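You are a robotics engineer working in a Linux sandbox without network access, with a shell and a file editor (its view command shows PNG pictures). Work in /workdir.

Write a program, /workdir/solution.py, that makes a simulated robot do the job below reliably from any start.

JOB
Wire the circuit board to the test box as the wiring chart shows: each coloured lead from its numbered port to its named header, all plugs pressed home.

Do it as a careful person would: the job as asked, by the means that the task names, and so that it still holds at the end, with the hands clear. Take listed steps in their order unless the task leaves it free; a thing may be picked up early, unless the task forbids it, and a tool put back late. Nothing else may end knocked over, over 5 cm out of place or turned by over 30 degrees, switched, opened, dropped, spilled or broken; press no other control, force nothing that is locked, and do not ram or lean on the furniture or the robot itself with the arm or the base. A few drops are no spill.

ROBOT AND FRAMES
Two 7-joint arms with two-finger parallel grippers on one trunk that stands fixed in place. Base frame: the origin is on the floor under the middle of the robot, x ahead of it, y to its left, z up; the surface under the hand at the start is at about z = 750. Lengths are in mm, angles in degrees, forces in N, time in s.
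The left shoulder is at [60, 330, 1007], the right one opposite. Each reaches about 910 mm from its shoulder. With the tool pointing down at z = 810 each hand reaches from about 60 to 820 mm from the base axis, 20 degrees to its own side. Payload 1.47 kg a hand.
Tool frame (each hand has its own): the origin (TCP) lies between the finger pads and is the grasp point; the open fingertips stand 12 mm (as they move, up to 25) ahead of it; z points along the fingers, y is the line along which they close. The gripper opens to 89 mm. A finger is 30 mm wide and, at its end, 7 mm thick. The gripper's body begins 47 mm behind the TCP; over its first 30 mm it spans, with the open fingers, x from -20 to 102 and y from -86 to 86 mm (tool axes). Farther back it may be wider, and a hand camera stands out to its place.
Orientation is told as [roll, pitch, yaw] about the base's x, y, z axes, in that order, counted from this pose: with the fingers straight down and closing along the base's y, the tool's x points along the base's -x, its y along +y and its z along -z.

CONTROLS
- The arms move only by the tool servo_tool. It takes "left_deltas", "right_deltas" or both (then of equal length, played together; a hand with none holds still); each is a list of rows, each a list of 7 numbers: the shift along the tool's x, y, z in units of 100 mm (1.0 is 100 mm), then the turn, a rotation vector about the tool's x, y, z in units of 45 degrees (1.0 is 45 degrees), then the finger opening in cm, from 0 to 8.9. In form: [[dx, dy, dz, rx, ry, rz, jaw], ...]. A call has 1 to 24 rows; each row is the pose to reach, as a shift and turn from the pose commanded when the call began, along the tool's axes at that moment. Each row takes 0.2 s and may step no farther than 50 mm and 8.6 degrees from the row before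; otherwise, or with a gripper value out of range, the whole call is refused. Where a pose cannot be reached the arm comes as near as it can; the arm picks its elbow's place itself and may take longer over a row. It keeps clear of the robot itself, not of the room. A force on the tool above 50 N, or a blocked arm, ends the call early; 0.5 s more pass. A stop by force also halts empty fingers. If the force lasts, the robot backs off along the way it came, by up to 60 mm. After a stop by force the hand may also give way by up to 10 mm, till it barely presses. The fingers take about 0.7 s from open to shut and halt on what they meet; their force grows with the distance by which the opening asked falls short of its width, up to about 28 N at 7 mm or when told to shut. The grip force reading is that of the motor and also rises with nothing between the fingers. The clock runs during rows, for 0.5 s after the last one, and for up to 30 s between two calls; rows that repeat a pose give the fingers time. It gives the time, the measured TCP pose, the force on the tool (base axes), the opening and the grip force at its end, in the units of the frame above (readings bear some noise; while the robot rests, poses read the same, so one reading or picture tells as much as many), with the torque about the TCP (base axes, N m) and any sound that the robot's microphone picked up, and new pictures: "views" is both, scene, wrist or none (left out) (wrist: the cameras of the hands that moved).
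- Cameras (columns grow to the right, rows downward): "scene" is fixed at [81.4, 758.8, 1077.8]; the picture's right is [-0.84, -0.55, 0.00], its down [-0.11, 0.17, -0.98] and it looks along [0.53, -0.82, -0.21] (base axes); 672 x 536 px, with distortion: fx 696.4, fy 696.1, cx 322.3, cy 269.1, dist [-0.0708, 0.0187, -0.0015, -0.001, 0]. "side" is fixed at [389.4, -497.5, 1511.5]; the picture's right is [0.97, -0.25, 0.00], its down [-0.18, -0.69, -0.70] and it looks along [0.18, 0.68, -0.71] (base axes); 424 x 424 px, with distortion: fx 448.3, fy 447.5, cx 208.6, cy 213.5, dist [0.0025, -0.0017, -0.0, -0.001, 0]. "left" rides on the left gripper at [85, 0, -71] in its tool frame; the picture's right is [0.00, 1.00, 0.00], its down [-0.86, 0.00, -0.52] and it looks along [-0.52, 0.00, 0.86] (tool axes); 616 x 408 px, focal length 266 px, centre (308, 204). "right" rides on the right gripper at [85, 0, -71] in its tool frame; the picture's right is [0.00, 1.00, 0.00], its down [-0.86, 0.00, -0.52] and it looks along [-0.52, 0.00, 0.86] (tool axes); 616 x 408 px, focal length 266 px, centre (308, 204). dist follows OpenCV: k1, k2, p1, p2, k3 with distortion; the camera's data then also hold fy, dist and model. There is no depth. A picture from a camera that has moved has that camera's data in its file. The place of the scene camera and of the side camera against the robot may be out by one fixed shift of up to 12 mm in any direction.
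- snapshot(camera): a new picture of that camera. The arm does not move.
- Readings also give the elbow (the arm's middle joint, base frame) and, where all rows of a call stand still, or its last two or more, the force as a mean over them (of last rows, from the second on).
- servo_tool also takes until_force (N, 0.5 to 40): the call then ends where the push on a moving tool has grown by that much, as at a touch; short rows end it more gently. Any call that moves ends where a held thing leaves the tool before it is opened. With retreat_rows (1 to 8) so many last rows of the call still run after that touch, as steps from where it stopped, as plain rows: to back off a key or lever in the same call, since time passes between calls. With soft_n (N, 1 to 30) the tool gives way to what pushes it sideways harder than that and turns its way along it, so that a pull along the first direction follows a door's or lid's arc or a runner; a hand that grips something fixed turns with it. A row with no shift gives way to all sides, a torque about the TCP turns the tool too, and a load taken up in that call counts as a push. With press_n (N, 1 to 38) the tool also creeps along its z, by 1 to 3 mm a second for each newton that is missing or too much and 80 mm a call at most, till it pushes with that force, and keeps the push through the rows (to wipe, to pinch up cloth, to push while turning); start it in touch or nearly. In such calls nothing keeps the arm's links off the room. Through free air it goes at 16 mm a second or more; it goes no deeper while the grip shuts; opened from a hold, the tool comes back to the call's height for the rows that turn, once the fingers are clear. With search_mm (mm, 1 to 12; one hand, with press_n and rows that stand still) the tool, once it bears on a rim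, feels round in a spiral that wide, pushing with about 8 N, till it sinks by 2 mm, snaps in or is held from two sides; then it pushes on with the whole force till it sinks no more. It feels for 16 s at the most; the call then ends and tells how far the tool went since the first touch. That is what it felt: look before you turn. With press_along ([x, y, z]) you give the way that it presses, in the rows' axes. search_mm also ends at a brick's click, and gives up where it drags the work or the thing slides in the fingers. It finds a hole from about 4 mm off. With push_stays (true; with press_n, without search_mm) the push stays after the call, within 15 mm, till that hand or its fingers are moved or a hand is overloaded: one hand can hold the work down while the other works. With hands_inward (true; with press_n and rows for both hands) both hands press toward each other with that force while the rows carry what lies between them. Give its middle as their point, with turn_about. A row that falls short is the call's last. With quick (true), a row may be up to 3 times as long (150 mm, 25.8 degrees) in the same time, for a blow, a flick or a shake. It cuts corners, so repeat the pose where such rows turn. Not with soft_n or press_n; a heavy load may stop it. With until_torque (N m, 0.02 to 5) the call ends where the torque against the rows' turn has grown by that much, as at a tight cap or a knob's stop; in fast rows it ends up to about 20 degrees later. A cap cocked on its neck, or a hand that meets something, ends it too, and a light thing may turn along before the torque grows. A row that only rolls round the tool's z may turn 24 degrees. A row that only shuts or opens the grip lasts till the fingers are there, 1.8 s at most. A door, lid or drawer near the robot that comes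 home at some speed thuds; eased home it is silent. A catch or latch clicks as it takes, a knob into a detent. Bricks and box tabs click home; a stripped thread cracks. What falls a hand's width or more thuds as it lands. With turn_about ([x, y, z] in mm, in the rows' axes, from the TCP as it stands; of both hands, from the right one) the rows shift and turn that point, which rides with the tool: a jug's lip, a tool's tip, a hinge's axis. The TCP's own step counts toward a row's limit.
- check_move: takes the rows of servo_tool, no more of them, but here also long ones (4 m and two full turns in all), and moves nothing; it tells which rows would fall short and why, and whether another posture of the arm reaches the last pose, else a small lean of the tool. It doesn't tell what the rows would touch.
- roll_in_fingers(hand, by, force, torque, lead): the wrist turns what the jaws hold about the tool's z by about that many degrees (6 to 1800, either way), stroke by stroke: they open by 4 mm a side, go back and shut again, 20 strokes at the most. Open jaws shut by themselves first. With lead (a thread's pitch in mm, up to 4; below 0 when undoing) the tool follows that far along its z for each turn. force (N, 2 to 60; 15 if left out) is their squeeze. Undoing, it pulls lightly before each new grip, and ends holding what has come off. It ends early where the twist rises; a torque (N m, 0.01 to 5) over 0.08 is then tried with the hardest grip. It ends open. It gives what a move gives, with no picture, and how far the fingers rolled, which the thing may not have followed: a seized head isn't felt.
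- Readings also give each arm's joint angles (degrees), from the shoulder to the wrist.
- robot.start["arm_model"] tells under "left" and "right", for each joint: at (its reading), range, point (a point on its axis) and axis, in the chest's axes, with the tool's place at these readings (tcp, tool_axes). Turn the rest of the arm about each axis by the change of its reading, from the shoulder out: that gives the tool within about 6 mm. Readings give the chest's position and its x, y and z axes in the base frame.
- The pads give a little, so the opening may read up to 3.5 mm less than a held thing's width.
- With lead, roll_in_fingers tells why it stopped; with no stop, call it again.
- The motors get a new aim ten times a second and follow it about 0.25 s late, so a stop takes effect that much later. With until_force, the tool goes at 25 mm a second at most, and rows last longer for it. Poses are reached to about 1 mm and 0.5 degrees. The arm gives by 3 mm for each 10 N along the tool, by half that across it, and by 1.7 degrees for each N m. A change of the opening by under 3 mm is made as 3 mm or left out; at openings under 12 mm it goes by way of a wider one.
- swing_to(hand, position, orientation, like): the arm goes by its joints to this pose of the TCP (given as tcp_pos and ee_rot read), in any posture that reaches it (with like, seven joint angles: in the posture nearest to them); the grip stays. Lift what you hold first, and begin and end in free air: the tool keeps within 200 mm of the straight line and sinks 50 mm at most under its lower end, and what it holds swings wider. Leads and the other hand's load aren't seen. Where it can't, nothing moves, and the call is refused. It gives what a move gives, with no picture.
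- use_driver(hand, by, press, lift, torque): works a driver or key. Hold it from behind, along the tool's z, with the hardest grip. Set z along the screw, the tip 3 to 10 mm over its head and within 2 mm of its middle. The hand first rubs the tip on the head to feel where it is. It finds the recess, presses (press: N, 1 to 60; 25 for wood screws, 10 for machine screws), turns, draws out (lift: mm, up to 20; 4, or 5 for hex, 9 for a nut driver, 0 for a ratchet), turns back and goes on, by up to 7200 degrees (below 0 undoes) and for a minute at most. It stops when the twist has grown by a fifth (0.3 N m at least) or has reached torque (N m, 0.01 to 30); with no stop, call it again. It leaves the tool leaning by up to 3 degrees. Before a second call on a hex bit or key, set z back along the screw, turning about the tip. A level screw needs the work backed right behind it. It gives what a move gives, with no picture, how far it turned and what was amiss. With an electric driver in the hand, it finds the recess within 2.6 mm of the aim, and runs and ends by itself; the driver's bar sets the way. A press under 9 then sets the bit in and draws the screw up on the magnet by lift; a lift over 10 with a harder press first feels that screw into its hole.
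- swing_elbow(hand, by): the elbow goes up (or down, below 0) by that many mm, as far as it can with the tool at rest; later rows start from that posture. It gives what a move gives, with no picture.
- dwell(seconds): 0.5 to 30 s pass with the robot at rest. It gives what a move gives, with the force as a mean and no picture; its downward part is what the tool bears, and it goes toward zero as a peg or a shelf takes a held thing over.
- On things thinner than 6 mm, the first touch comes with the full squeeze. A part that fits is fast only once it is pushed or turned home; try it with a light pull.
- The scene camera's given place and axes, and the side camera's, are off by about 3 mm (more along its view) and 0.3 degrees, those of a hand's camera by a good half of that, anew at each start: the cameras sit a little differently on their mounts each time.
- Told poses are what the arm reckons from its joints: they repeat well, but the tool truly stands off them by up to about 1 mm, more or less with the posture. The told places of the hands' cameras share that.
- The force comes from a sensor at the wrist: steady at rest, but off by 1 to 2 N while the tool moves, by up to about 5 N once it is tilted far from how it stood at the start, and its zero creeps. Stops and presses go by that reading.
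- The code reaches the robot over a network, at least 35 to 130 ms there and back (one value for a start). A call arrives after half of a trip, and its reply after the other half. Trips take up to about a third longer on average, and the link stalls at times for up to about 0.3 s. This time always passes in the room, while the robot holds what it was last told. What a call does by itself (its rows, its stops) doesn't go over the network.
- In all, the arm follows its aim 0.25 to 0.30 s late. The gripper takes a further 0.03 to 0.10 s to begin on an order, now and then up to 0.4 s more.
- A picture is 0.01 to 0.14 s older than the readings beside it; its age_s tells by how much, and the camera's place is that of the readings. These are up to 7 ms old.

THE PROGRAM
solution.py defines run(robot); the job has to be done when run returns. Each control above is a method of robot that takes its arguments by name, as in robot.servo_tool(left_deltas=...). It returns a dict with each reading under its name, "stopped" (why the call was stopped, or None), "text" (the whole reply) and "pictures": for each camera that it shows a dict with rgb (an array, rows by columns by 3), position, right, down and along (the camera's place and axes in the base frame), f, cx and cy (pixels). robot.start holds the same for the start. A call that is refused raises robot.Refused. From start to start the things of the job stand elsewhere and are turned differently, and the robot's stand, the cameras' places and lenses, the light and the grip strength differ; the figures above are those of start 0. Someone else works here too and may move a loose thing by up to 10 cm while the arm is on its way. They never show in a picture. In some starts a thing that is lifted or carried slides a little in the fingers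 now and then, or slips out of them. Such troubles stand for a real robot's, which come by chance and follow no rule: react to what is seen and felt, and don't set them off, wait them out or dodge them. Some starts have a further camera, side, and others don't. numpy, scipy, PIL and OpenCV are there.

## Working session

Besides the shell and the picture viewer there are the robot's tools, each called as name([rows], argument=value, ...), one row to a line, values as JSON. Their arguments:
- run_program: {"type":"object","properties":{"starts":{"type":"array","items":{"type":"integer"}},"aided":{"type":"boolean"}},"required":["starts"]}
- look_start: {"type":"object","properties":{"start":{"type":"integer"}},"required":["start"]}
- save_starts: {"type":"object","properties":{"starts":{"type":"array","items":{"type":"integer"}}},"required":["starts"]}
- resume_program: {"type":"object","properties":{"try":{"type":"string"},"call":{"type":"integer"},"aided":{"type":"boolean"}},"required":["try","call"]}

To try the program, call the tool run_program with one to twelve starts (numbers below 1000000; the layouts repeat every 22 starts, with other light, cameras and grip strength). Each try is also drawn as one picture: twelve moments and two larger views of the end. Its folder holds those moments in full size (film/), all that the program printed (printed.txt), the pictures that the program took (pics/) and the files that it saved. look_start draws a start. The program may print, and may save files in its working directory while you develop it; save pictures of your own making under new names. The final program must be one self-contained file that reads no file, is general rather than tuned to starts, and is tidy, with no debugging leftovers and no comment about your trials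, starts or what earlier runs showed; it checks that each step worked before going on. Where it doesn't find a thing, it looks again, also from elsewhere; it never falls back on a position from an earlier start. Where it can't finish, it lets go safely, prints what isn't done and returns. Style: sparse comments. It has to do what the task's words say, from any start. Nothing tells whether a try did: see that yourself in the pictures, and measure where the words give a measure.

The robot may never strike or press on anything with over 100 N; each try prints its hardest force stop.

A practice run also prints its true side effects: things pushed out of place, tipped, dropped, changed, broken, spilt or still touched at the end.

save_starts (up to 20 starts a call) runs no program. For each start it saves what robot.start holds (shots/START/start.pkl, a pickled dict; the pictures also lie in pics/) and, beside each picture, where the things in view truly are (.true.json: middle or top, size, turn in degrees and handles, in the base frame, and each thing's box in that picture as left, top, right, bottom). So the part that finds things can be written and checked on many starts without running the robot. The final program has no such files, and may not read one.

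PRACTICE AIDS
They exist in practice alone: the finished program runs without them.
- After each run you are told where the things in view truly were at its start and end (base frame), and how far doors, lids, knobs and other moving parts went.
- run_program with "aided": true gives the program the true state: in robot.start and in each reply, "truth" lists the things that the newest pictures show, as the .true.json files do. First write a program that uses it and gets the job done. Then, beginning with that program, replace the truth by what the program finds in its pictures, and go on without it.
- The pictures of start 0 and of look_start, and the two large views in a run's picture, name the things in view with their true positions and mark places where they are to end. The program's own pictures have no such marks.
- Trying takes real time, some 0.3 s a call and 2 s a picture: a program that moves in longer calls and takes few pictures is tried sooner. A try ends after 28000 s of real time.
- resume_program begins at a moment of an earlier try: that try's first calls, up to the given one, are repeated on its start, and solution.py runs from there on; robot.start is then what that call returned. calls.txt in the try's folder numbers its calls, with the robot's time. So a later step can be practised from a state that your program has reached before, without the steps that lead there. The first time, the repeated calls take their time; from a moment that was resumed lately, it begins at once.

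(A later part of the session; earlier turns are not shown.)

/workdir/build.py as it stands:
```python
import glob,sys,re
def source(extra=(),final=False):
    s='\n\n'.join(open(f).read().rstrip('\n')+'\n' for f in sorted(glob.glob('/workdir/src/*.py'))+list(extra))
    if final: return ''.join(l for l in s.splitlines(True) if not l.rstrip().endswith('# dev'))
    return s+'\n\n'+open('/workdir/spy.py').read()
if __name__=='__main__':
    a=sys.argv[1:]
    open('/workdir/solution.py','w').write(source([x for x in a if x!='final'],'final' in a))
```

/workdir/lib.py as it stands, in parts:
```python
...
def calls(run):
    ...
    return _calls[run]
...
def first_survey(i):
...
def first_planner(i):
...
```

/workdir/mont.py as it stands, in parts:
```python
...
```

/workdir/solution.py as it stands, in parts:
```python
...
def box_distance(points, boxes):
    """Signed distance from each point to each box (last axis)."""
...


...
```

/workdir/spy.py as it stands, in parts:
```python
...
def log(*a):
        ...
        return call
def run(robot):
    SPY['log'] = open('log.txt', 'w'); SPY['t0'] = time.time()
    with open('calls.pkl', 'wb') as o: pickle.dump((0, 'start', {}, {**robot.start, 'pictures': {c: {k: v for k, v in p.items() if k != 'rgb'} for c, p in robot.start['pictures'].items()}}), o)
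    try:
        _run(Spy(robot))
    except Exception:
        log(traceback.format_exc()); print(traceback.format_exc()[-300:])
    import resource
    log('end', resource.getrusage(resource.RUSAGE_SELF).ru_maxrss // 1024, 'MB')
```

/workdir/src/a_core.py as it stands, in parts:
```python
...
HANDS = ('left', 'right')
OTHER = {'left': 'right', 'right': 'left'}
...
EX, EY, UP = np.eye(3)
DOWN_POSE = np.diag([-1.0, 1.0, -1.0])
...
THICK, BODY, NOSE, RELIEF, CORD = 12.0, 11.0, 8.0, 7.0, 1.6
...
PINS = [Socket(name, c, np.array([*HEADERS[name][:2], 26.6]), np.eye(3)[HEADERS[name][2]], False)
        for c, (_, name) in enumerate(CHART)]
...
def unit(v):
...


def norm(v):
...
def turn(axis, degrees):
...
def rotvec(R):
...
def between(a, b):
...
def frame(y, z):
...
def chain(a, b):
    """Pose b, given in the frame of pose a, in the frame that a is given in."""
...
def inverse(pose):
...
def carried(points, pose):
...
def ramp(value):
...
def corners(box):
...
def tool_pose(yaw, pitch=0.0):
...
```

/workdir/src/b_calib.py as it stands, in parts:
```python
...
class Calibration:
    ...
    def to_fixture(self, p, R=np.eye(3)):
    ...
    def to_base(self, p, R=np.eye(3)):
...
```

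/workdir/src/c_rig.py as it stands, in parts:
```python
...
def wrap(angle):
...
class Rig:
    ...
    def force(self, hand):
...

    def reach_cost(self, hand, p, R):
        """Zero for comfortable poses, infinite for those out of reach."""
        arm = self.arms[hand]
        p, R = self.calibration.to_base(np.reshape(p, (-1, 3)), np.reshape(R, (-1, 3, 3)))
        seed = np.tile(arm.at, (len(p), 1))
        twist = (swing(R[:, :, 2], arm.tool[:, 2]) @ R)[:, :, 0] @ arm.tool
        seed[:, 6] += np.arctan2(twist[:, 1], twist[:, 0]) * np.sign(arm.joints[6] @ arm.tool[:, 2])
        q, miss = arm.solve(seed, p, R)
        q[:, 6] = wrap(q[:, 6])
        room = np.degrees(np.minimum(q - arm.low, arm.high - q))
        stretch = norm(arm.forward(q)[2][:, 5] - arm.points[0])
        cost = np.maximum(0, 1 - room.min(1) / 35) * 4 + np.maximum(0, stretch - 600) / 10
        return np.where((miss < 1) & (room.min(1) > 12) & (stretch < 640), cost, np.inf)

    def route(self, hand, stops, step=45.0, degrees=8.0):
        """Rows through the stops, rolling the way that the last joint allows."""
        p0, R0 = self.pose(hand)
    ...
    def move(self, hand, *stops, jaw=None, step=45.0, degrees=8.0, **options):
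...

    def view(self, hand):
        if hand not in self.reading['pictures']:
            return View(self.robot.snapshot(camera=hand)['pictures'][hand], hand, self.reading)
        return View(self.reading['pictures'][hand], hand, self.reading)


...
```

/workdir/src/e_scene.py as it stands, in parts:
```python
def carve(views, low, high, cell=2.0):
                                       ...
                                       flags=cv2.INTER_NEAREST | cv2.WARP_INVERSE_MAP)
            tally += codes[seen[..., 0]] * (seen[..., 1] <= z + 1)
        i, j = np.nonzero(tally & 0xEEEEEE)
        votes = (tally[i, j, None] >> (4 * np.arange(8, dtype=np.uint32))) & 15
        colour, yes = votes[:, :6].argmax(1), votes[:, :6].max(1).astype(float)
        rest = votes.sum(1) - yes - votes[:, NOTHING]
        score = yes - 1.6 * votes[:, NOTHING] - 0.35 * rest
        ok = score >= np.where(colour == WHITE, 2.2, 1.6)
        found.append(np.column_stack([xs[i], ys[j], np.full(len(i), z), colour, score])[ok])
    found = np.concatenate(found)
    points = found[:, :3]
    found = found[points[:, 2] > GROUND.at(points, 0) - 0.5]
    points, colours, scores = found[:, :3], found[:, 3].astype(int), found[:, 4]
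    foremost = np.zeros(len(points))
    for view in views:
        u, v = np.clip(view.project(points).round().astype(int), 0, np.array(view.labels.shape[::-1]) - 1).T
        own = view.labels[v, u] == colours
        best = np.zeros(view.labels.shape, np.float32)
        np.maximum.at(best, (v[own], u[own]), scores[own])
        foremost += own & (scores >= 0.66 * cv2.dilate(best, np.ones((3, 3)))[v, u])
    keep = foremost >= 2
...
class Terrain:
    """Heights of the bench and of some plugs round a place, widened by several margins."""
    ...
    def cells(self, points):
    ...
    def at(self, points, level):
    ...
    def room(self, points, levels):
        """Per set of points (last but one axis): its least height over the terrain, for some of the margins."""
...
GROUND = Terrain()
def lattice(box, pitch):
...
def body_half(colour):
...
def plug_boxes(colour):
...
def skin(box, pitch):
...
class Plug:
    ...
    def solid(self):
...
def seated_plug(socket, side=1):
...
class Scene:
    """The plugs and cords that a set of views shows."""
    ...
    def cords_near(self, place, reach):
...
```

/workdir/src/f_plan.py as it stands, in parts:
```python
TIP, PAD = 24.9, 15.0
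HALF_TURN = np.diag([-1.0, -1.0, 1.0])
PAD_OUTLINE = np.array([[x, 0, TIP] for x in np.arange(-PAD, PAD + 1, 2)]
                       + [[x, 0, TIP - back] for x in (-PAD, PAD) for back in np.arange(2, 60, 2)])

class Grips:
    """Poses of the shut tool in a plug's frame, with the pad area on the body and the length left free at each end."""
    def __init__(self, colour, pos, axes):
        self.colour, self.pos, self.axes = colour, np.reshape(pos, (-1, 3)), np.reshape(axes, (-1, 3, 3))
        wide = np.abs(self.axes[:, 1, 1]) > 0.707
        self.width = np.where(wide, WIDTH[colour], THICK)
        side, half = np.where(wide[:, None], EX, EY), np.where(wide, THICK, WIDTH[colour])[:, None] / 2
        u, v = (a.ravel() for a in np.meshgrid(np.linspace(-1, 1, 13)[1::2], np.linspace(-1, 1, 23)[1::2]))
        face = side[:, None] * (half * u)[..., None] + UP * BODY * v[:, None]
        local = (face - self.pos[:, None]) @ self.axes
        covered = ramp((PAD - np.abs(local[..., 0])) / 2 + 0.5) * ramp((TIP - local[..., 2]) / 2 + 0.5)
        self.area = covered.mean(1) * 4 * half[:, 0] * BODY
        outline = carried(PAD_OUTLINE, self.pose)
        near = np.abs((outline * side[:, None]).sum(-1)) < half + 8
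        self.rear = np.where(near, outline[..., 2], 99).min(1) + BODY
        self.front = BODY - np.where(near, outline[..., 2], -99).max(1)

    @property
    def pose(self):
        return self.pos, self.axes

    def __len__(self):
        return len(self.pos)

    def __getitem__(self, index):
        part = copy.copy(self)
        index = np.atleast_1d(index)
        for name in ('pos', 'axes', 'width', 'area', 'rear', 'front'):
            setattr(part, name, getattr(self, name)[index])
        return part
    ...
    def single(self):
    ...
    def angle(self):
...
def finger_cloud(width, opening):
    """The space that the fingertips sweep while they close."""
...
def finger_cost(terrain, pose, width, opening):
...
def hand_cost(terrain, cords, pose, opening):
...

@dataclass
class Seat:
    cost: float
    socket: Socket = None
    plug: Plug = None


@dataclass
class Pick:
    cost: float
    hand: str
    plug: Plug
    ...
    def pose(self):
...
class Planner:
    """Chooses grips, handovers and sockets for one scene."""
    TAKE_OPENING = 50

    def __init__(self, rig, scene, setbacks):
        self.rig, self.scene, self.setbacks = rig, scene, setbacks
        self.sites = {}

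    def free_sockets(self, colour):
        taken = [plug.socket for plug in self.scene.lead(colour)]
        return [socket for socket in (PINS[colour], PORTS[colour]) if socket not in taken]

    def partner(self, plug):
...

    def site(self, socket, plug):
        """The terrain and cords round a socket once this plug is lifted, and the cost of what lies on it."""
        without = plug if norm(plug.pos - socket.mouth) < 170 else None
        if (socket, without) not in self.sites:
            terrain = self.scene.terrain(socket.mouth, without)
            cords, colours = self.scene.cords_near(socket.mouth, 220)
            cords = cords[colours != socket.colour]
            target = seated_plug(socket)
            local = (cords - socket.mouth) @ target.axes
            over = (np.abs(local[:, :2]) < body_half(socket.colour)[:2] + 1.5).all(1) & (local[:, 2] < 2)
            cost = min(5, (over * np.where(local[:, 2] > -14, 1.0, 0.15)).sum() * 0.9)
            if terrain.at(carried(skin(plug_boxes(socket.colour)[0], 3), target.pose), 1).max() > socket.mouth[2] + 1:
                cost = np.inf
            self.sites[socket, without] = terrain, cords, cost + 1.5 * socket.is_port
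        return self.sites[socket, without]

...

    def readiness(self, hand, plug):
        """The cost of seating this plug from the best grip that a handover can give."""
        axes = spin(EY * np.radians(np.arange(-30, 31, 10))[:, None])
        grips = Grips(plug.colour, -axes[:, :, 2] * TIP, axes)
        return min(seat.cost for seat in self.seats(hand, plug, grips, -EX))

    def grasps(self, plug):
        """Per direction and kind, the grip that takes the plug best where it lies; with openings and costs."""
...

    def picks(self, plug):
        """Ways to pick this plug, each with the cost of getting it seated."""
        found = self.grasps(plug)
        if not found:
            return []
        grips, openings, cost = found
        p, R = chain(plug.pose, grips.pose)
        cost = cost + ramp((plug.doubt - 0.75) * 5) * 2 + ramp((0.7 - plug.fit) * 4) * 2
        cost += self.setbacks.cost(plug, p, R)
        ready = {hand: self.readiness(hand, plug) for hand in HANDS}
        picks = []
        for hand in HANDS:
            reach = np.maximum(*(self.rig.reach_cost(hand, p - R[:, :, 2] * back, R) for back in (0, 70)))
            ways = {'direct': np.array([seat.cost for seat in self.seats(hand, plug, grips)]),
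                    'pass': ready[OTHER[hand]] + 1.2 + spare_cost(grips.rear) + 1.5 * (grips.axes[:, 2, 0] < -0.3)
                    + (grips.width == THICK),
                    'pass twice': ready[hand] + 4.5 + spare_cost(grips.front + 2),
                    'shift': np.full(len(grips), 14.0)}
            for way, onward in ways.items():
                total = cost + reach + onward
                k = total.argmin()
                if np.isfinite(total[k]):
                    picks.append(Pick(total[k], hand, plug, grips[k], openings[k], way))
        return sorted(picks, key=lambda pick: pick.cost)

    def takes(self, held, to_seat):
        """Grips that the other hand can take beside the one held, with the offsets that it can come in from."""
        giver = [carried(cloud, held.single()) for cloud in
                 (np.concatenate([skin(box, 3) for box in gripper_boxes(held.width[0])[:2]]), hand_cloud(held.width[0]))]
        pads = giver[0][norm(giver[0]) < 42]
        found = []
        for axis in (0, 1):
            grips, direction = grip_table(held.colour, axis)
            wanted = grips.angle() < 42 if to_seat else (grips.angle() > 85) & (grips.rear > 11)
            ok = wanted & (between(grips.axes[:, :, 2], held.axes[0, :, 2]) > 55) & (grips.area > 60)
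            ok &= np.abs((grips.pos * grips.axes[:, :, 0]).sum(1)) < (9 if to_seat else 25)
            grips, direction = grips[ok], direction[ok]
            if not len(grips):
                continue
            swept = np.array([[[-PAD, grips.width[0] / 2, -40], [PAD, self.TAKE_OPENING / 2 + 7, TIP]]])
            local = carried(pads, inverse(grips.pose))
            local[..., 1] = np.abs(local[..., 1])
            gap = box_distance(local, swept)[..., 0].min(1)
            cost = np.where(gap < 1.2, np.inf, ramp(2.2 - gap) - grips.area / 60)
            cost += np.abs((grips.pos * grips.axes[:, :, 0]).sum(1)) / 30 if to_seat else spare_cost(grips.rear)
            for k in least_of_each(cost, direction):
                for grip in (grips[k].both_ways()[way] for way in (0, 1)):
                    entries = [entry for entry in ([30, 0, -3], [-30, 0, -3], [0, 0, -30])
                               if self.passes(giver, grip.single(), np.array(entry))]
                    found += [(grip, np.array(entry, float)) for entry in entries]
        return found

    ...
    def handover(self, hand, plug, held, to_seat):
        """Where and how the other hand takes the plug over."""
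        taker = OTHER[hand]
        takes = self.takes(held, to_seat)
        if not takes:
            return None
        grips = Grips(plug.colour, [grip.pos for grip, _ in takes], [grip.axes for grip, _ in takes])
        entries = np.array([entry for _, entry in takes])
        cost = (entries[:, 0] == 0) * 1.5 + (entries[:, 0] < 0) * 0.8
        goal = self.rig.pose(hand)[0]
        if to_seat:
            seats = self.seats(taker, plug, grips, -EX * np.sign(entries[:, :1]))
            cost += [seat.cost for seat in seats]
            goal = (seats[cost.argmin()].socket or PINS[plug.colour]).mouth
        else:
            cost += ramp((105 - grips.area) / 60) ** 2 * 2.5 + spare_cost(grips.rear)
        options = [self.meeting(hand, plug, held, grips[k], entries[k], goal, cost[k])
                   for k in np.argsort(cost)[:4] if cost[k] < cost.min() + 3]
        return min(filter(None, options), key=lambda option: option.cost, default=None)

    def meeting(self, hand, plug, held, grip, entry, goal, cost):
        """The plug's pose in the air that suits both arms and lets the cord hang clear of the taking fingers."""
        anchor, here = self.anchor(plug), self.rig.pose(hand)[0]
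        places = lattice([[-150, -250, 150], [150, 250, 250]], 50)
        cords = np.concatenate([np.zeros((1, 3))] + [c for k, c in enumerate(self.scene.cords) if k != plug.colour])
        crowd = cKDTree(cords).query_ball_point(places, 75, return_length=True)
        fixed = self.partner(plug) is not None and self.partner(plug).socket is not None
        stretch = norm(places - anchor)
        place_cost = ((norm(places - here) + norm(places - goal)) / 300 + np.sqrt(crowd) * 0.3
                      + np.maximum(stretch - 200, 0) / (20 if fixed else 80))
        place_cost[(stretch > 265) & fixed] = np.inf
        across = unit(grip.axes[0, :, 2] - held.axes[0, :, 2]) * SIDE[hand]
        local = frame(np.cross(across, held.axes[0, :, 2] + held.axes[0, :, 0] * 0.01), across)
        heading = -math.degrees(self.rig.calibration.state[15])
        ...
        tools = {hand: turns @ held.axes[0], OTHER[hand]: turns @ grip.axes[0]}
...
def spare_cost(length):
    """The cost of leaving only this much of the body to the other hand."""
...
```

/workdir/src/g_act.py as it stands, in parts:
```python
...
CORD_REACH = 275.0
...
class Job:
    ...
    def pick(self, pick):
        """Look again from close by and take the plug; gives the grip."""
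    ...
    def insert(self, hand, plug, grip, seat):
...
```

```bash
cd /workdir && grep -h "seated?" runs/010_*/log.txt | awk '{$1=$2=$3=$4="";print}' | sort | head -40; grep -n -E "seat |above|end " runs/010_*/log.txt | cut -c1-190 | sed 's/runs\///'; python - <<'E'
from lib import *
s=calls('runs/010_start3')[0][3]
print(s['arm_model']['left']['range'],s['arm_model']['right']['range'])
print(calls('runs/010_start3')[88][3]['text'])
E
```

```text
    seated? CPU [ 0.3 -0.1 -0.1] 0.84 0.94 485.26
    seated? CPU [ 0.4 -0.1 0. ] 1.0 0.94 492.9
    seated? CPU [ 0.7 0.3 -0.1] 0.81 0.94 478.81
    seated? CPU [ 0.7 0.3 -0.1] 1.11 0.94 476.33
    seated? CPU [-0. 0.6 -0.3] 2.02 0.95 503.24
    seated? CPU [-0.1 0.5 -0.4] 1.35 0.94 482.18
    seated? CPU [-0.2 0.3 -0.3] 1.11 0.96 503.61
    seated? CPU [-1.1 0.1 -0.2] 4.08 0.91 493.8
    seated? CPU [-1.1 0.2 -0.2] 4.63 0.91 495.62
    seated? CPU [0.1 0.5 0.3] 0.42 0.88 389.45
    seated? PANEL [ 0. -0.2 -0.3] 3.13 0.91 310.55
    seated? PANEL [ 0. 0.4 -0.2] 1.9 0.77 270.36
    seated? PANEL [ 0.1 -0.2 -0.1] 3.33 0.89 297.48
    seated? PANEL [ 0.1 -0.3 -0.2] 4.68 0.91 315.77
    seated? PANEL [ 0.1 0.1 -0.3] 2.51 0.77 267.38
    seated? PANEL [ 0.1 0.2 -0.2] 2.85 0.77 267.47
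    seated? PANEL [ 0.3 -0.4 -0.2] 3.32 0.88 292.32
    seated? PANEL [-0. -0.8 -0.3] 3.45 0.83 237.85
    seated? POWER [ 0. -0.6 0.5] 3.53 0.95 496.77
    seated? POWER [ 0.3 -0.2 -0.1] 0.8 0.92 466.66
    seated? POWER [-0.1 -0.6 0.8] 3.35 0.95 410.7
    seated? POWER [-0.2 -0.4 0.7] 2.03 0.95 493.2
    seated? POWER [-0.2 -1.1 0.8] 1.46 0.95 432.39
    seated? POWER [-0.5 -0.2 0. ] 3.19 0.95 504.63
    seated? POWER [-0.6 -0.4 0.4] 4.17 0.95 500.4
    seated? SERIAL [ 0.4 0. -0.1] 2.06 -0.83 -132.71
    seated? SERIAL [-1.1 0.5 -0.3] 3.56 0.79 165.45
    seated? SERIAL [-1.1 0.6 -0.2] 3.51 0.61 131.16
    seated? SERIAL [-1.2 0.3 -0. ] 3.16 0.6 123.79
    seated? SERIAL [-1.2 0.3 -0.1] 3.89 0.59 129.58
    seated? SERIAL [0.1 0.3 0.2] 1.23 -0.59 -146.7
    seated? USB [-0.1 -0.4 0.3] 2.56 -0.94 -397.2
    seated? port 2 [0.6 0.4 3.5] 0.28 0.84 385.77
    seated? port 2 [1.3 0.5 2.7] 5.83 0.87 461.07
    seated? port 4 [ 0.8 -0.6 -0.4] 7.06 -0.86 -106.47
    seated? port 6 [ 1. -1.1 -1.1] 8.91 -0.92 -284.56
010_start0/log.txt:14:[12 t=41 r=78 c=15] seat left CPU 0.21 tool [[1.0, 0.0, 0.0], [0.0, 0.0, -1.0]]
010_start0/log.txt:19:[15 t=54 r=117 c=16]     above [-0.  -0.1 11.6] F [ 0.4 -0.  -0.1] w 24.0 None []
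010_start0/log.txt:55:[75 t=157 r=301 c=24] seat left SERIAL 0.68 tool [[0.0, -1.0, 0.0], [0.0, 0.0, -1.0]]
010_start0/log.txt:60:[78 t=170 r=338 c=25]     above [ 0.7  0.5 11.9] F [-0.2  0.2  0.2] w 12.0 None []
010_start0/log.txt:120:[161 t=293 r=661 c=33] seat left POWER 1.0 tool [[0.87, 0.0, 0.5], [0.5, 0.0, -0.87]]
010_start0/log.txt:125:[164 t=307 r=694 c=34]     above [-0.5 -0.  12.2] F [ 0.4 -0.  -0.6] w 24.0 None []
010_start0/log.txt:163:[201 t=390 r=845 c=43] seat left port 2 1.73 tool [[0.98, 0.0, 0.17], [0.17, 0.0, -0.98]]
010_start0/log.txt:168:[204 t=401 r=877 c=43]     above [-0.1 -0.7 12.7] F [ 0.5 -0.2 -0.4] w 24.0 None []
010_start0/log.txt:198:[233 t=447 r=978 c=48] end 365 MB
010_start13/log.txt:14:[11 t=38 r=67 c=14] seat left CPU 0.0 tool [[0.0, -1.0, 0.0], [0.0, 0.0, -1.0]]
010_start13/log.txt:19:[14 t=51 r=102 c=14]     above [-0.2  0.4 12.5] F [-0.1  0.2  0.1] w 12.0 None []
010_start13/log.txt:64:[84 t=187 r=348 c=25] seat right FAN 0.89 tool [[0.0, 0.98, 0.17], [0.0, 0.17, -0.98]]
010_start13/log.txt:104:[118 t=290 r=531 c=44] seat left POWER 0.11 tool [[0.0, -0.98, 0.17], [0.0, -0.17, -0.98]]
010_start13/log.txt:109:[122 t=305 r=563 c=44]     above [ 0.1 -0.5 12.3] F [0.1 0.2 0. ] w 12.0 None []
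010_start13/log.txt:158:[195 t=400 r=742 c=50] end 389 MB
010_start18/log.txt:14:[11 t=39 r=75 c=14] seat left PANEL 0.0 tool [[1.0, 0.0, 0.0], [0.0, 0.0, -1.0]]
010_start18/log.txt:19:[14 t=48 r=103 c=14]     above [ 0.2  0.2 12.3] F [0.  0.1 0. ] w 12.2 None []
010_start18/log.txt:62:[81 t=182 r=375 c=24] seat left port 2 1.62 tool [[0.98, 0.0, 0.17], [0.17, 0.0, -0.98]]
010_start18/log.txt:67:[84 t=195 r=413 c=25]     above [ 0.1 -0.1 12. ] F [ 0.4 -0.  -0.3] w 24.0 None []
010_start18/log.txt:153:[192 t=399 r=805 c=44] seat right port 6 5.11 tool [[0.0, 0.87, 0.5], [0.0, 0.5, -0.87]]
010_start18/log.txt:158:[195 t=414 r=879 c=45]     above [-0.3  0.1 11.7] F [0.7 0.1 0.5] w 12.2 None []
010_start18/log.txt:187:[224 t=471 r=1083 c=51] end 401 MB
010_start3/log.txt:14:[12 t=39 r=69 c=13] seat left PANEL 0.11 tool [[-0.98, 0.0, 0.17], [-0.17, 0.0, -0.98]]
010_start3/log.txt:19:[16 t=53 r=111 c=13]     above [-0.2  0.3 11.7] F [-0.4 -0.3  0.1] w 12.0 None []
010_start3/log.txt:61:[83 t=191 r=401 c=28] seat right port 4 5.03 tool [[0.94, 0.0, 0.34], [0.34, 0.0, -0.94]]
010_start3/log.txt:66:[86 t=206 r=456 c=29]     above [-0.1 -0.5 11.5] F [ 0.4  1.2 -1.5] w 16.0 None []
010_start3/log.txt:132:[176 t=343 r=769 c=38] seat left CPU 0.33 tool [[0.98, 0.0, 0.17], [0.17, 0.0, -0.98]]
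010_start3/log.txt:137:[179 t=353 r=792 c=39]     above [ 0.3 -0.  11.8] F [-0.  -0.3 -0.9] w 24.0 None []
010_start3/log.txt:179:[218 t=431 r=956 c=50] end 375 MB
010_start6/log.txt:14:[11 t=38 r=69 c=14] seat right POWER 0.01 tool [[0.0, 1.0, 0.0], [0.0, 0.0, -1.0]]
010_start6/log.txt:19:[14 t=49 r=99 c=15]     above [ 0.4 -0.7 12.5] F [-0.   0.2 -0.3] w 12.0 None []
010_start6/log.txt:66:[85 t=183 r=361 c=26] seat right SERIAL 0.29 tool [[1.0, 0.0, 0.0], [0.0, 0.0, -1.0]]
010_start6/log.txt:71:[88 t=194 r=394 c=26]     above [-0.3 -0.  12.3] F [1.4 0.3 0.1] w 16.0 None []
010_start6/log.txt:153:[197 t=367 r=832 c=51] end 385 MB
010_start9/log.txt:13:[11 t=37 r=69 c=14] seat left SERIAL 0.11 tool [[0.98, 0.0, 0.17], [0.17, 0.0, -0.98]]
010_start9/log.txt:18:[14 t=46 r=92 c=15]     above [ 0.3 -0.1 11.9] F [-0.1  0.3  0. ] w 16.0 None []
010_start9/log.txt:58:[79 t=171 r=340 c=26] seat left USB 0.92 tool [[1.0, 0.0, 0.0], [0.0, 0.0, -1.0]]
010_start9/log.txt:63:[82 t=183 r=376 c=26]     above [-0.6 -0.4 11.6] F [-0.   0.3  0.3] w 16.0 None []
010_start9/log.txt:146:[185 t=358 r=727 c=46] end 357 MB
[[-175.0, 175.0], [-116.0, 118.0], [-175.0, 175.0], [-3.0, 181.0], [-175.0, 175.0], [-95.0, 178.0], [-175.0, 175.0]] [[-175.0, 175.0], [-116.0, 118.0], [-175.0, 175.0], [-3.0, 181.0], [-175.0, 175.0], [-95.0, 178.0], [-175.0, 175.0]]
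t: 209.0
left_tcp_pos: [677.6, 187.4, 910.5]
left_ee_rot: [60.0, 0.0, -160.1]
left_ft_force: [0.3, -0.4, -0.9]
left_ft_torque: [-0.08, -0.04, 0.01]
left_gripper_width: 0.0
left_gripper_force: 22.1
left_joint angles: [-19.0, 29.7, 20.7, 104.0, 68.6, 50.5, -30.8]
left_elbow: [244.0, 374.0, 1237.1]
right_tcp_pos: [714.1, 49.3, 841.2]
right_ee_rot: [0.0, 40.4, -179.9]
right_ft_force: [0.8, 1.5, -1.6]
right_ft_torque: [-0.14, -0.18, -0.14]
right_gripper_width: 16.0
right_gripper_force: 28.2
right_joint angles: [-3.5, 66.9, 63.1, 78.5, -103.3, 58.9, 83.3]
right_elbow: [341.1, -299.9, 1100.0]
right joints allow a turn about the tool's z of: [90.0, -260.0]
chest position: [-0.0, -0.0, 1006.8]
chest axes: [[1.0, 0.0, 0.0], [0.0, 1.0, 0.0], [0.0, 0.0, 1.0]]
```

```bash
cd /workdir && cp -r src src_ctx3 && python - <<'E'
s=open('src/f_plan.py').read()
def rep(a,b,n=1):
    global s
    assert s.count(a)>=1,a
    s=s.replace(a,b) if n==0 else s.replace(a,b,n)
rep("""PAD_OUTLINE = np.array([[x, 0, TIP] for x in np.arange(-PAD, PAD + 1, 2)]
""","""CORD_LENGTH, CORD_REACH = 340.0, 275.0
PAD_OUTLINE = np.array([[x, 0, z] for x in np.arange(-PAD, PAD + 1, 2) for z in (TIP, TIP - 60)]
""")
rep("""    socket: Socket = None
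    plug: Plug = None
""","""    plug: Plug = None
""")
rep("""    TAKE_OPENING = 50
""","""    TAKE_OPENING, CORD_OPENING = 50, 18
""")
a=s.index("    def site(self");b=s.index("    def readiness")
s=s[:a]+'''    def is_tied(self, plug):
        other = self.partner(plug)
        return bool(other and other.socket)

    def site(self, socket, plug):
        """The terrain and cords round a socket once this plug is lifted, and the cost of what lies on it."""
        if self.sites.get(socket, [None])[0] is not plug:
            terrain = self.scene.terrain(socket.mouth, plug)
            cords, colours = self.scene.cords_near(socket.mouth, 220)
            cords = cords[colours != socket.colour]
            target = seated_plug(socket)
            local = (cords - socket.mouth) @ target.axes
            over = (np.abs(local[:, :2]) < body_half(socket.colour)[:2] + 1.5).all(1) & (local[:, 2] < 2)
            cost = min(5, (over * np.where(local[:, 2] > -14, 1.0, 0.15)).sum() * 0.9)
            if terrain.at(carried(skin(plug_boxes(socket.colour)[0], 3), target.pose), 1).max() > socket.mouth[2] + 1:
                cost = np.inf
            self.sites = {s: site for s, site in self.sites.items() if site[0] is plug}
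            self.sites[socket] = plug, terrain, cords, cost + 1.5 * socket.is_port
        return self.sites[socket][1:]

    def seat_cost(self, hand, plug, grips, target, hang):
        """Per grip, the cost of bringing the plug to the target; hang is where the cord leaves the hand (tool axes)."""
        terrain, cords, cost = self.site(target.socket, plug)
        cost = cost + ramp((125 - grips.area) / 45) ** 2 * 3 + (grips.angle() / 30) ** 2
        cost[(grips.area < 70) | (grips.angle() > 62)] = np.inf
        p, R = chain(target.pose, grips.pose)
        for width in np.unique(grips.width):
            ok = np.isfinite(cost) & (grips.width == width)
            if ok.any():
                cost[ok] += finger_cost(terrain, (p[ok], R[ok]), width, width + 7)
                cost[ok] += hand_cost(terrain, cords, (p[ok], R[ok]), width + 7)
        ok = np.isfinite(cost)
        if ok.any():
            cost[ok] += np.maximum(*(self.rig.reach_cost(hand, p[ok] + UP * lift, R[ok]) for lift in (0, 70)))
        onward = (self.anchor(plug) - target.pos) * [1, 1, 0]
        taut = 0.4 + self.is_tied(plug) * ramp((norm(onward) - 170) / 60)
        return cost + taut * (1 - (R @ np.broadcast_to(hang, p.shape)[..., None])[..., 0] @ unit(onward))

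    def seats(self, hand, plug, grips, hang):
        """The best way to seat the plug from each grip."""
        best = [Seat(np.inf) for _ in range(len(grips))]
        for socket, side in itertools.product(self.free_sockets(plug.colour), (1, -1)):
            target = seated_plug(socket, side)
            cost = self.seat_cost(hand, plug, grips, target, hang)
            best = [Seat(c, target) if c < seat.cost else seat for c, seat in zip(cost, best)]
        return best

    def hang(self, plug, R):
        """The side on which the cord will leave a hand that takes the plug where it lies."""
        cord = self.scene.cords[plug.colour] - plug.along(-BODY - RELIEF)
        return unit(cord[norm(cord) < 55].sum(0) @ R * [1, 1, 0]) * EX

'''+s[b:]
a=s.index("    def picks(self");b=s.index("    def takes")
s=s[:a]+'''    def ways(self, hand, plug, grips, hang):
        """Per way of going on from these grips, its costs."""
        for h in HANDS:
            if (h, plug) not in self.ready:
                self.ready[h, plug] = self.readiness(h, plug)
        return {'direct': np.array([seat.cost for seat in self.seats(hand, plug, grips, hang)]),
                'pass': self.ready[OTHER[hand], plug] + 1.2 + spare_cost(grips.rear)
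                + 1.5 * (grips.axes[:, 2, 0] < -0.3) + (grips.width == THICK),
                'pass twice': self.ready[hand, plug] + 4.5 + spare_cost(grips.front + 2),
                'shift': np.full(len(grips), 11.0)}

    def reach_cost(self, hand, p, R):
        return np.maximum(*(self.rig.reach_cost(hand, p - R[:, :, 2] * back, R) for back in (0, 70)))

    def picks(self, plug):
        """Ways to pick this plug, each with the cost of getting it seated."""
        found = self.grasps(plug)
        if not found:
            return []
        grips, openings, cost = found
        p, R = chain(plug.pose, grips.pose)
        cost = cost + ramp((plug.doubt - 0.75) * 5) * 2 + ramp((0.7 - plug.fit) * 4) * 2
        cost += self.setbacks.cost(plug, p, R)
        picks = []
        for hand in HANDS:
            reach = self.reach_cost(hand, p, R)
            for way, onward in self.ways(hand, plug, grips, self.hang(plug, R)).items():
                total = cost + reach + onward
                k = total.argmin()
                if np.isfinite(total[k]):
                    picks.append(Pick(total[k], hand, plug, grips[k], openings[k], way))
        return sorted(picks, key=lambda pick: pick.cost)

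    def tugs(self, colour, plug):
        """Ways to draw a plug that is out of reach, or out of sight (None), into the open by its cord."""
        cord = self.scene.cords[colour]
        if len(cord) < 5:
            return []
        known = plug or next(iter(self.scene.lead(colour)), None)
        start = known.along(-BODY - RELIEF) if known else cord[norm(cord - cord.mean(0)).argmax()]
        along, tangents = trace(cord, start)
        left, tangents = (along, -tangents) if plug else (np.maximum(CORD_LENGTH - along, 30), tangents)
        own = np.where((norm(tangents) > 0) & (along > 12), np.abs(left - 30) / 35, np.inf)
        rows = []
        for k, (tilt, yaw), depth in itertools.product(np.argsort(own)[:40], APPROACHES, (0.4, 4, 9)):
            z = turn(UP, yaw) @ turn(EY, tilt) @ -UP
            if np.isfinite(own[k]) and abs(z @ tangents[k]) < 0.8:
                R = frame(np.cross(z, tangents[k]), z)
                rows += [(k, cord[k] + z * (depth - TIP), R @ flip, own[k] + (tilt / 35) ** 2)
                         for flip in (np.eye(3), HALF_TURN)]
        if not rows:
            return []
        spots, p, R, cost = (np.array(column) for column in zip(*rows))
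        terrain = Terrain(self.scene.plugs)
        cords, colours = self.scene.cords_near(p.mean(0), 300)
        cost += finger_cost(terrain, (p, R), 2 * CORD, self.CORD_OPENING)
        order = np.argsort(cost)[:min(300, np.isfinite(cost).sum())]
        if not len(order):
            return []
        spots, p, R, cost = spots[order], p[order], R[order], cost[order]
        local = carried(cords, inverse((p, R)))
        inside = ramp((TIP + 1 - local[..., 2]) / 4) * (np.abs(local[..., 0]) < PAD) * (local[..., 2] > -40)
        held = (inside * (np.abs(local[..., 1]) < 5) * (colours == colour)).sum(1)
        caught = (inside * (np.abs(local[..., 1]) < self.CORD_OPENING / 2 + 8) * (colours != colour)).sum(1)
        cost += 3 * ramp(1 - held / 5) + np.minimum(caught, 6) * 0.7 + hand_cost(terrain, cords, (p, R), self.CORD_OPENING)
        target = plug or Plug(colour, cord[along.argmax()], np.eye(3))
        cost += self.setbacks.cost(target, p, R) + (9.0 if plug else 14.0)
        picks = []
        for hand in HANDS:
            total = cost + self.reach_cost(hand, p, R)
            k = total.argmin()
            if np.isfinite(total[k]):
                tangent = tangents[spots[k]]
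                end = cord[spots[k]] + tangent * (min(left[spots[k]], 70) + BODY + RELIEF), frame(R[k][:, 1], tangent)
                picks.append(Tug(total[k], hand, target, Grips(colour, *chain(inverse(end), (p[k], R[k]))), (p[k], R[k])))
        return picks

    def best(self):
        """The most promising next step, or None."""
        options = []
        for colour in range(6):
            lead = self.scene.lead(colour)
            for plug in lead:
                if not plug.socket:
                    picks = self.picks(plug)
                    options += picks if picks and picks[0].cost < 10 else picks + self.tugs(colour, plug)
            if len(lead) < 2:
                options += self.tugs(colour, None)
        self.options = options  # dev
        return min(options, key=self.urgency, default=None)

    def urgency(self, option):
        """Its cost, less for a plug that lies where finished leads will arch over it."""
        shut_in = ramp((170 - abs(option.plug.pos[1])) / 60) * self.is_tied(option.plug)
        return option.cost + (3.0 if self.is_tied(option.plug) else 0.0) - shut_in * min(3.0, option.cost * 0.35)

    def laying(self, hand, plug, grip):
        """The tool pose that lays a held plug on free ground, its nose away from its cord's other end."""
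        anchor, here = self.anchor(plug), self.rig.pose(hand)
        places, cost = OPEN_GROUND
        others = [cord for c, cord in enumerate(self.scene.cords) if c != plug.colour]
        others += [other.solid()[::150] for other in self.scene.plugs if other is not plug]
        crowd = cKDTree(np.concatenate(others)[:, :2]).query_ball_point(places[:, :2], 45, return_length=True)
        stretch = norm(places - anchor)
        cost = (cost + np.sqrt(crowd) * 0.7 + norm(places - here[0]) / 200 + ramp((60 - norm(places - plug.pos)) / 20) * 3
                + np.maximum(stretch - 235, 0) / (10 if self.is_tied(plug) else 60) + np.maximum(170 - stretch, 0) / 60)
        R = np.array([tool_pose(yaw) @ turn(EY, pitch) for yaw in range(0, 360, 20) for pitch in (-40, -20, 0, 20, 40)])
        offset, axes = chain((np.zeros(3), R), inverse(grip.single()))
        lowest = np.concatenate([carried(np.concatenate([corners(box) for box in plug_boxes(plug.colour)]), (offset, axes)),
                                 carried(finger_cloud(grip.width[0], grip.width[0] + 14), (np.zeros(3), R))], 1)[..., 2].min(1)
        turn_cost = (axes[:, 2, 2] ** 2 * 2 + (between(R[:, :, 2], -UP) / 50) ** 2 + norm(rotvec(R @ here[1].T)) * 0.4)
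        best, least = None, np.inf
        for k in np.argsort(cost)[:200:4]:
            if cost[k] < least:
                p = places[k] - offset * [1, 1, 0]
                p[:, 2] = np.maximum(places[k, 2], GROUND.at(p, 4)) + 4 - lowest
                total = cost[k] + turn_cost + 1 - axes[:, :2, 2] @ unit((places[k] - anchor)[:2])
                total += hand_cost(GROUND, np.zeros((0, 3)), (p, R), 40) + self.rig.reach_cost(hand, p, R)
                if total.min() < least:
                    best, least = (p[total.argmin()], R[total.argmin()]), total.min()
        return best

'''+s[b:]
rep("        self.sites = {}\n","        self.sites, self.ready = {}, {}\n")
rep("""@dataclass
class Handover:""","""@dataclass
class Tug:
    cost: float
    hand: str
    plug: Plug
    grip: Grips
    pose: tuple


@dataclass
class Handover:""")
rep("""@dataclass
class Seat:""",'''def trace(cord, start):
    """Per cord point: how far along from start it lies, and the cord's direction there (zero where unclear)."""
    points = np.concatenate([[start], cord])
    gaps = norm(points[:, None] - points)
    before = csgraph.dijkstra(gaps ** 2, indices=0, return_predecessors=True)[1]
    steps = np.zeros_like(gaps)
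    steps[before[1:], np.arange(1, len(points))] = gaps[before[1:], np.arange(1, len(points))]
    along = csgraph.dijkstra(steps, indices=0)[1:] * 0.92
    tangents = np.zeros_like(cord)
    for k, near in enumerate(gaps[1:, 1:] < 10):
        if near.sum() >= 4:
            centred = cord[near] - cord[near].mean(0)
            spread, axes = np.linalg.eigh(centred.T @ centred)
            if spread[2] > 4 * spread[1]:
                tangents[k] = axes[:, 2] * (1 if centred @ axes[:, 2] @ along[near] > 0 else -1)
    return along, tangents


def open_ground():
    """Places on the bench, each with a cost for what rises round it and for nearness to the table's edge."""
    places = lattice([[-75, -290, 0], [150, 290, 0]], 15)[::2]
    around = GROUND.at(places[:, None] + lattice([[-32, -32, 0], [32, 32, 0]], 8)[::2], 3)
    places[:, 2] = GROUND.at(places, 3)
    rough = np.sqrt(np.abs(around - places[:, 2:]).mean(1))
    return places, rough * 1.5 + ramp((-30 - places[:, 0]) / 45) + ramp((places[:, 0] - 90) / 60) + ramp((np.abs(places[:, 1]) - 240) / 50)


OPEN_GROUND = open_ground()
APPROACHES = [(0, 0)] + [(25, yaw) for yaw in range(0, 360, 60)] + [(45, yaw) for yaw in (135, 180, 225)]


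@dataclass
class Seat:''')
rep("np.where(gap < 1.2, np.inf, ramp(2.2 - gap) - grips.area / 60)","np.where(gap < 1.5, np.inf, ramp(2.6 - gap) * 1.5 - grips.area / 60)")
rep("""            goal = (seats[cost.argmin()].socket or PINS[plug.colour]).mouth
""","""            goal = (seats[cost.argmin()].plug or plug).pos
""")
rep("""        fixed = self.partner(plug) is not None and self.partner(plug).socket is not None
""","""        fixed = self.is_tied(plug)
""")
rep("places = lattice([[-150, -250, 150], [150, 250, 250]], 50)","places = lattice([[-100, -250, 150], [150, 250, 250]], 50)")
rep("""                      + np.maximum(stretch - 200, 0) / (20 if fixed else 80))""","""                      + np.maximum(stretch - 200, 0) / (20 if fixed else 80) + ramp(-places[:, 0] / 100) * 0.6)""")
open('src/f_plan.py','w').write(s)

s=open('src/c_rig.py').read()
rep("""        return np.where((miss < 1) & (room.min(1) > 12) & (stretch < 640), cost, np.inf)
""","""        cost += ramp((25 - np.degrees(q[:, 5])) / 25) * 3
        return np.where((miss < 1) & (room.min(1) > 12) & (stretch < 640) & (q[:, 5] > 0), cost, np.inf)

    def is_twisted(self, hand):
        q = np.degrees(self.angles(hand))
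        return q[5] < 0 or abs(q[4]) > 140 or abs(q[2]) > 140

    def untwist(self, hand, pose):
        \"\"\"Go to this pose by the joints, into the arm's plain posture.\"\"\"
        p, R = self.calibration.to_base(*pose)
        angles = Rotation.from_matrix(R @ DOWN_POSE).as_euler('xyz', degrees=True)
        self.reading = self.robot.swing_to(hand=hand, position=p.tolist(), orientation=angles.tolist(),
                                           like=np.degrees(self.natural(hand, p, R)[0][0]).tolist())
""")
rep('''    def reach_cost(self, hand, p, R):
        """Zero for comfortable poses, infinite for those out of reach."""
        arm = self.arms[hand]
        p, R = self.calibration.to_base(np.reshape(p, (-1, 3)), np.reshape(R, (-1, 3, 3)))
        seed''','''    def heard(self, *sounds):
        lines = [line for line in self.reading['text'].splitlines() if line.startswith('heard')]
        return any(sound in line for line in lines for sound in sounds)

    def natural(self, hand, p, R):
        """Joint angles for base-frame poses, in the posture that the arm starts in, and how far they miss."""
        arm, R = self.arms[hand], np.reshape(R, (-1, 3, 3))
        seed''')
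rep("seed = np.tile(arm.at, (len(p), 1))","seed = np.tile(arm.at, (len(R), 1))")
rep('''        q[:, 6] = wrap(q[:, 6])
''','''        q[:, 6] = wrap(q[:, 6])
        return q, miss

    def reach_cost(self, hand, p, R):
        """Zero for comfortable poses, infinite for those out of reach."""
        arm = self.arms[hand]
        q, miss = self.natural(hand, *self.calibration.to_base(p, R))
''')
rep('''    def view(self, hand):''','''    def bear(self, hand, R, force):
        """Shift the yielding arm's aim so that the force on the tool comes near the given one."""
        p = self.pose(hand)[0]
        stiff = unit(self.calibration.to_fixture(self.arms[hand].points[0])[0] - p)
        excess = self.force(hand) - force
        step = 0.68 * excess - 0.42 * stiff * (stiff @ excess)
        return self.move(hand, (p + step / max(1, norm(step) / 14), R), step=5, hold=1)

    def view(self, hand):''')
open('src/c_rig.py','w').write(s)
E
grep -h -m2 -B1 -A1 -a "heard" runs/010_start0/calls.txt | head; python - <<'E'
import sys;sys.path.insert(0,'/workdir')
from lib import *
import collections
C=collections.Counter()
for r in glob.glob('/workdir/runs/010*'):
  for n,name,kw,x in calls(r):
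    for l in x.get('text','').splitlines():
        if not l.startswith(('left','right','t:','chest')): C[''.join(c for c in l if not c.isdigit())[:150]]+=1
    if x.get('stopped'): C['STOP '+''.join(c for c in x['stopped'] if not c.isdigit())[:150]]+=1
for k,v in C.most_common(30): print(v,k)
E
```

```text
134 stopped in row  (left hand): the force on the tool changed by as much as was asked; the commanded pose now lies on the row's line, as far along as the
134 STOP stopped in row  (left hand): the force on the tool changed by as much as was asked; the commanded pose now lies on the row's line, as far along as the
23 stopped in row  (right hand): the force on the tool changed by as much as was asked; the commanded pose now lies on the row's line, as far along as th
23 STOP stopped in row  (right hand): the force on the tool changed by as much as was asked; the commanded pose now lies on the row's line, as far along as th
10 heard: snap
8 taken
6 the left tool went since the first touch: [., ., -.]
5 stopped in row  (left hand): it sank and bears again, or is held from two sides; the commanded pose is now the measured one
5 STOP stopped in row  (left hand): it sank and bears again, or is held from two sides; the commanded pose is now the measured one
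5 the left tool went since the first touch: [-., ., -.]
3 stopped in row  (right hand): the held thing left the tool; the commanded pose is now the measured one
3 STOP stopped in row  (right hand): the held thing left the tool; the commanded pose is now the measured one
2 heard: thud
2 the right tool went since the first touch: [-., -., -.]
1 heard: pop
1 heard: thud, thud
```

```bash
cd /workdir && export OMP_NUM_THREADS=1 OPENBLAS_NUM_THREADS=1 && python - <<'E'
s=open('/workdir/src/f_plan.py').read()
def rep(a,b):
    global s
    assert s.count(a)==1,(a,s.count(a))
    s=s.replace(a,b)
a=s.index("        u, v = (a.ravel() for a in np.meshgrid(np.linspace(-1, 1, 13)");b=s.index("    @property\n    def pose(self):\n        return self.pos, self.axes\n\n    def __len__")
s=s[:a]+'''        self.area, self.rear, self.front = np.concatenate(
            [self.contact(*(a[k:k + 300] for a in (self.pos, self.axes, side, half))) for k in range(0, len(self), 300)], 1)

    @staticmethod
    def contact(pos, axes, side, half):
        u, v = (a.ravel() for a in np.meshgrid(np.linspace(-1, 1, 13)[1::2], np.linspace(-1, 1, 23)[1::2]))
        local = (side[:, None] * (half * u)[..., None] + UP * BODY * v[:, None] - pos[:, None]) @ axes
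        covered = ramp((PAD - np.abs(local[..., 0])) / 2 + 0.5) * ramp((TIP - local[..., 2]) / 2 + 0.5)
        outline = carried(PAD_OUTLINE, (pos, axes))
        near = np.abs((outline * side[:, None]).sum(-1)) < half + 8
        return (covered.mean(1) * 4 * half[:, 0] * BODY, np.where(near, outline[..., 2], 99).min(1) + BODY,
                BODY - np.where(near, outline[..., 2], -99).max(1))

'''+s[b:]
open('/workdir/src/f_plan.py','w').write(s)
E
cat > t15.py <<'E'
from lib import *
import tracemalloc
def wrapm(o,n):
    f=getattr(o,n) if not isinstance(o,dict) else o[n]
    def g(*a,**k):
        tracemalloc.reset_peak();b=tracemalloc.get_traced_memory()[0];r=f(*a,**k);M[n]=max(M.get(n,0),(tracemalloc.get_traced_memory()[1]-b)>>20);return r
    if isinstance(o,dict): o[n]=g
    else: setattr(o,n,g)
M={}
import lib
for n in('grasps','ways','tugs','laying','takes','meeting'): wrapm(Planner,n)
for n in('carve','fit_plug','unexplained','centre_line'): wrapm(lib.__dict__,n)
tracemalloc.start()
V,c=first_survey(15);S=Scene(V,[],set());print(tracemalloc.get_traced_memory()[0]>>20)
P=first_planner(15);P.scene=S;b=P.best();print(tracemalloc.get_traced_memory()[0]>>20)
k=[o for o in P.options if getattr(o,'way','')=='pass'][0];P.handover(k.hand,k.plug,k.grip,True)
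print(M)
E
python t15.py
```

```text
57
78
{'carve': 60, 'fit_plug': 14, 'unexplained': 0, 'centre_line': 3, 'grasps': 23, 'ways': 6, 'tugs': 38, 'takes': 81, 'meeting': 1}
```

```bash
cd /workdir && export OMP_NUM_THREADS=1 OPENBLAS_NUM_THREADS=1 && python - <<'E'
s=open('/workdir/src/f_plan.py').read()
def rep(a,b):
    global s
    assert s.count(a)==1,(a,s.count(a))
    s=s.replace(a,b)
rep("""            local = carried(pads, inverse(grips.pose))
            local[..., 1] = np.abs(local[..., 1])
            gap = box_distance(local, swept)[..., 0].min(1)
""","""            gap = np.full(len(grips), np.inf)
            for some in np.array_split(pads, 12):
                local = carried(some, inverse(grips.pose))
                local[..., 1] = np.abs(local[..., 1])
                gap = np.minimum(gap, box_distance(local, swept)[..., 0].min(1))
""")
rep("        terrain = Terrain(self.scene.plugs)\n        cords, colours = self.scene.cords_near(p.mean(0), 300)","        terrain = Terrain(self.scene.plugs, p.mean(0), 330)\n        cords, colours = self.scene.cords_near(p.mean(0), 300)")
rep("min(300, np.isfinite(cost).sum())","min(240, np.isfinite(cost).sum())")
open('/workdir/src/f_plan.py','w').write(s)
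s=open('/workdir/src/e_scene.py').read()
rep("""        found.append(np.column_stack([xs[i], ys[j], np.full(len(i), z), colour, score])[ok])
    found = np.concatenate(found)
    points = found[:, :3]
    found = found[points[:, 2] > GROUND.at(points, 0) - 0.5]
""","""        cells = np.column_stack([xs[i], ys[j], np.full(len(i), z), colour, score])[ok]
        found.append(cells[z > GROUND.at(cells, 0) - 0.5])
    found = np.concatenate(found)
""")
open('/workdir/src/e_scene.py','w').write(s)
E
python t15.py; python t14.py 15 | head -3; python build.py; python -c "import ast;ast.parse(open('solution.py').read())"; free -m; python -m pyflakes solution.py 2>&1 | head
```

```text
57
78
{'carve': 60, 'fit_plug': 14, 'unexplained': 0, 'centre_line': 3, 'grasps': 23, 'ways': 6, 'tugs': 25, 'takes': 7, 'meeting': 1}
{'VmHWM': 117, 'RssAnon': 69}
4.70324444770813 {'VmHWM': 198, 'RssAnon': 144}
15 1.5 l blue [-52.24 -30.86  34.64] direct w16 o29 a129 r-47 f7 ang10 tilt7 5.864617109298706 {'VmHWM': 227, 'RssAnon': 150}
               total        used        free      shared  buff/cache   available
Mem:            3984         374        3551          13         281        3609
Swap:              0           0           0
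python3.13: No module named pyflakes
```

```bash
cd /workdir && cat > x3.py <<'E'
MAX_STEPS=4
def _best(self,_b=Planner.best,n=[0]):
    n[0]+=1;b=_b(self)
    if n[0]==1:
        T=[o for o in self.options if isinstance(o,Tug)]
        if T: return min(T,key=lambda o:o.cost)
    return b
Planner.best=_best
def _site(self,socket,plug,_s=Planner.site):
    t,c,k=_s(self,socket,plug);return t,c,k-1.5*socket.is_port+2.5*(not socket.is_port)
Planner.site=_site
E
python - <<'E'
s=open('/workdir/spy.py').read()
s=s.replace("def run(robot):\n","""def _perform(self, step, _p=Job.perform):
    try: _p(self, step)
    except Exception:
        log(traceback.format_exc()); self.recover(); self.setbacks.picks.append(step)
Job.perform = _perform
def run(robot):
""")
open('/workdir/spy.py','w').write(s)
E
python build.py x3.py; (while true; do free -m | sed -n 2p >> /tmp/mem.txt; sleep 20; done >/dev/null 2>&1 &) 
```

```text
(no output)
```

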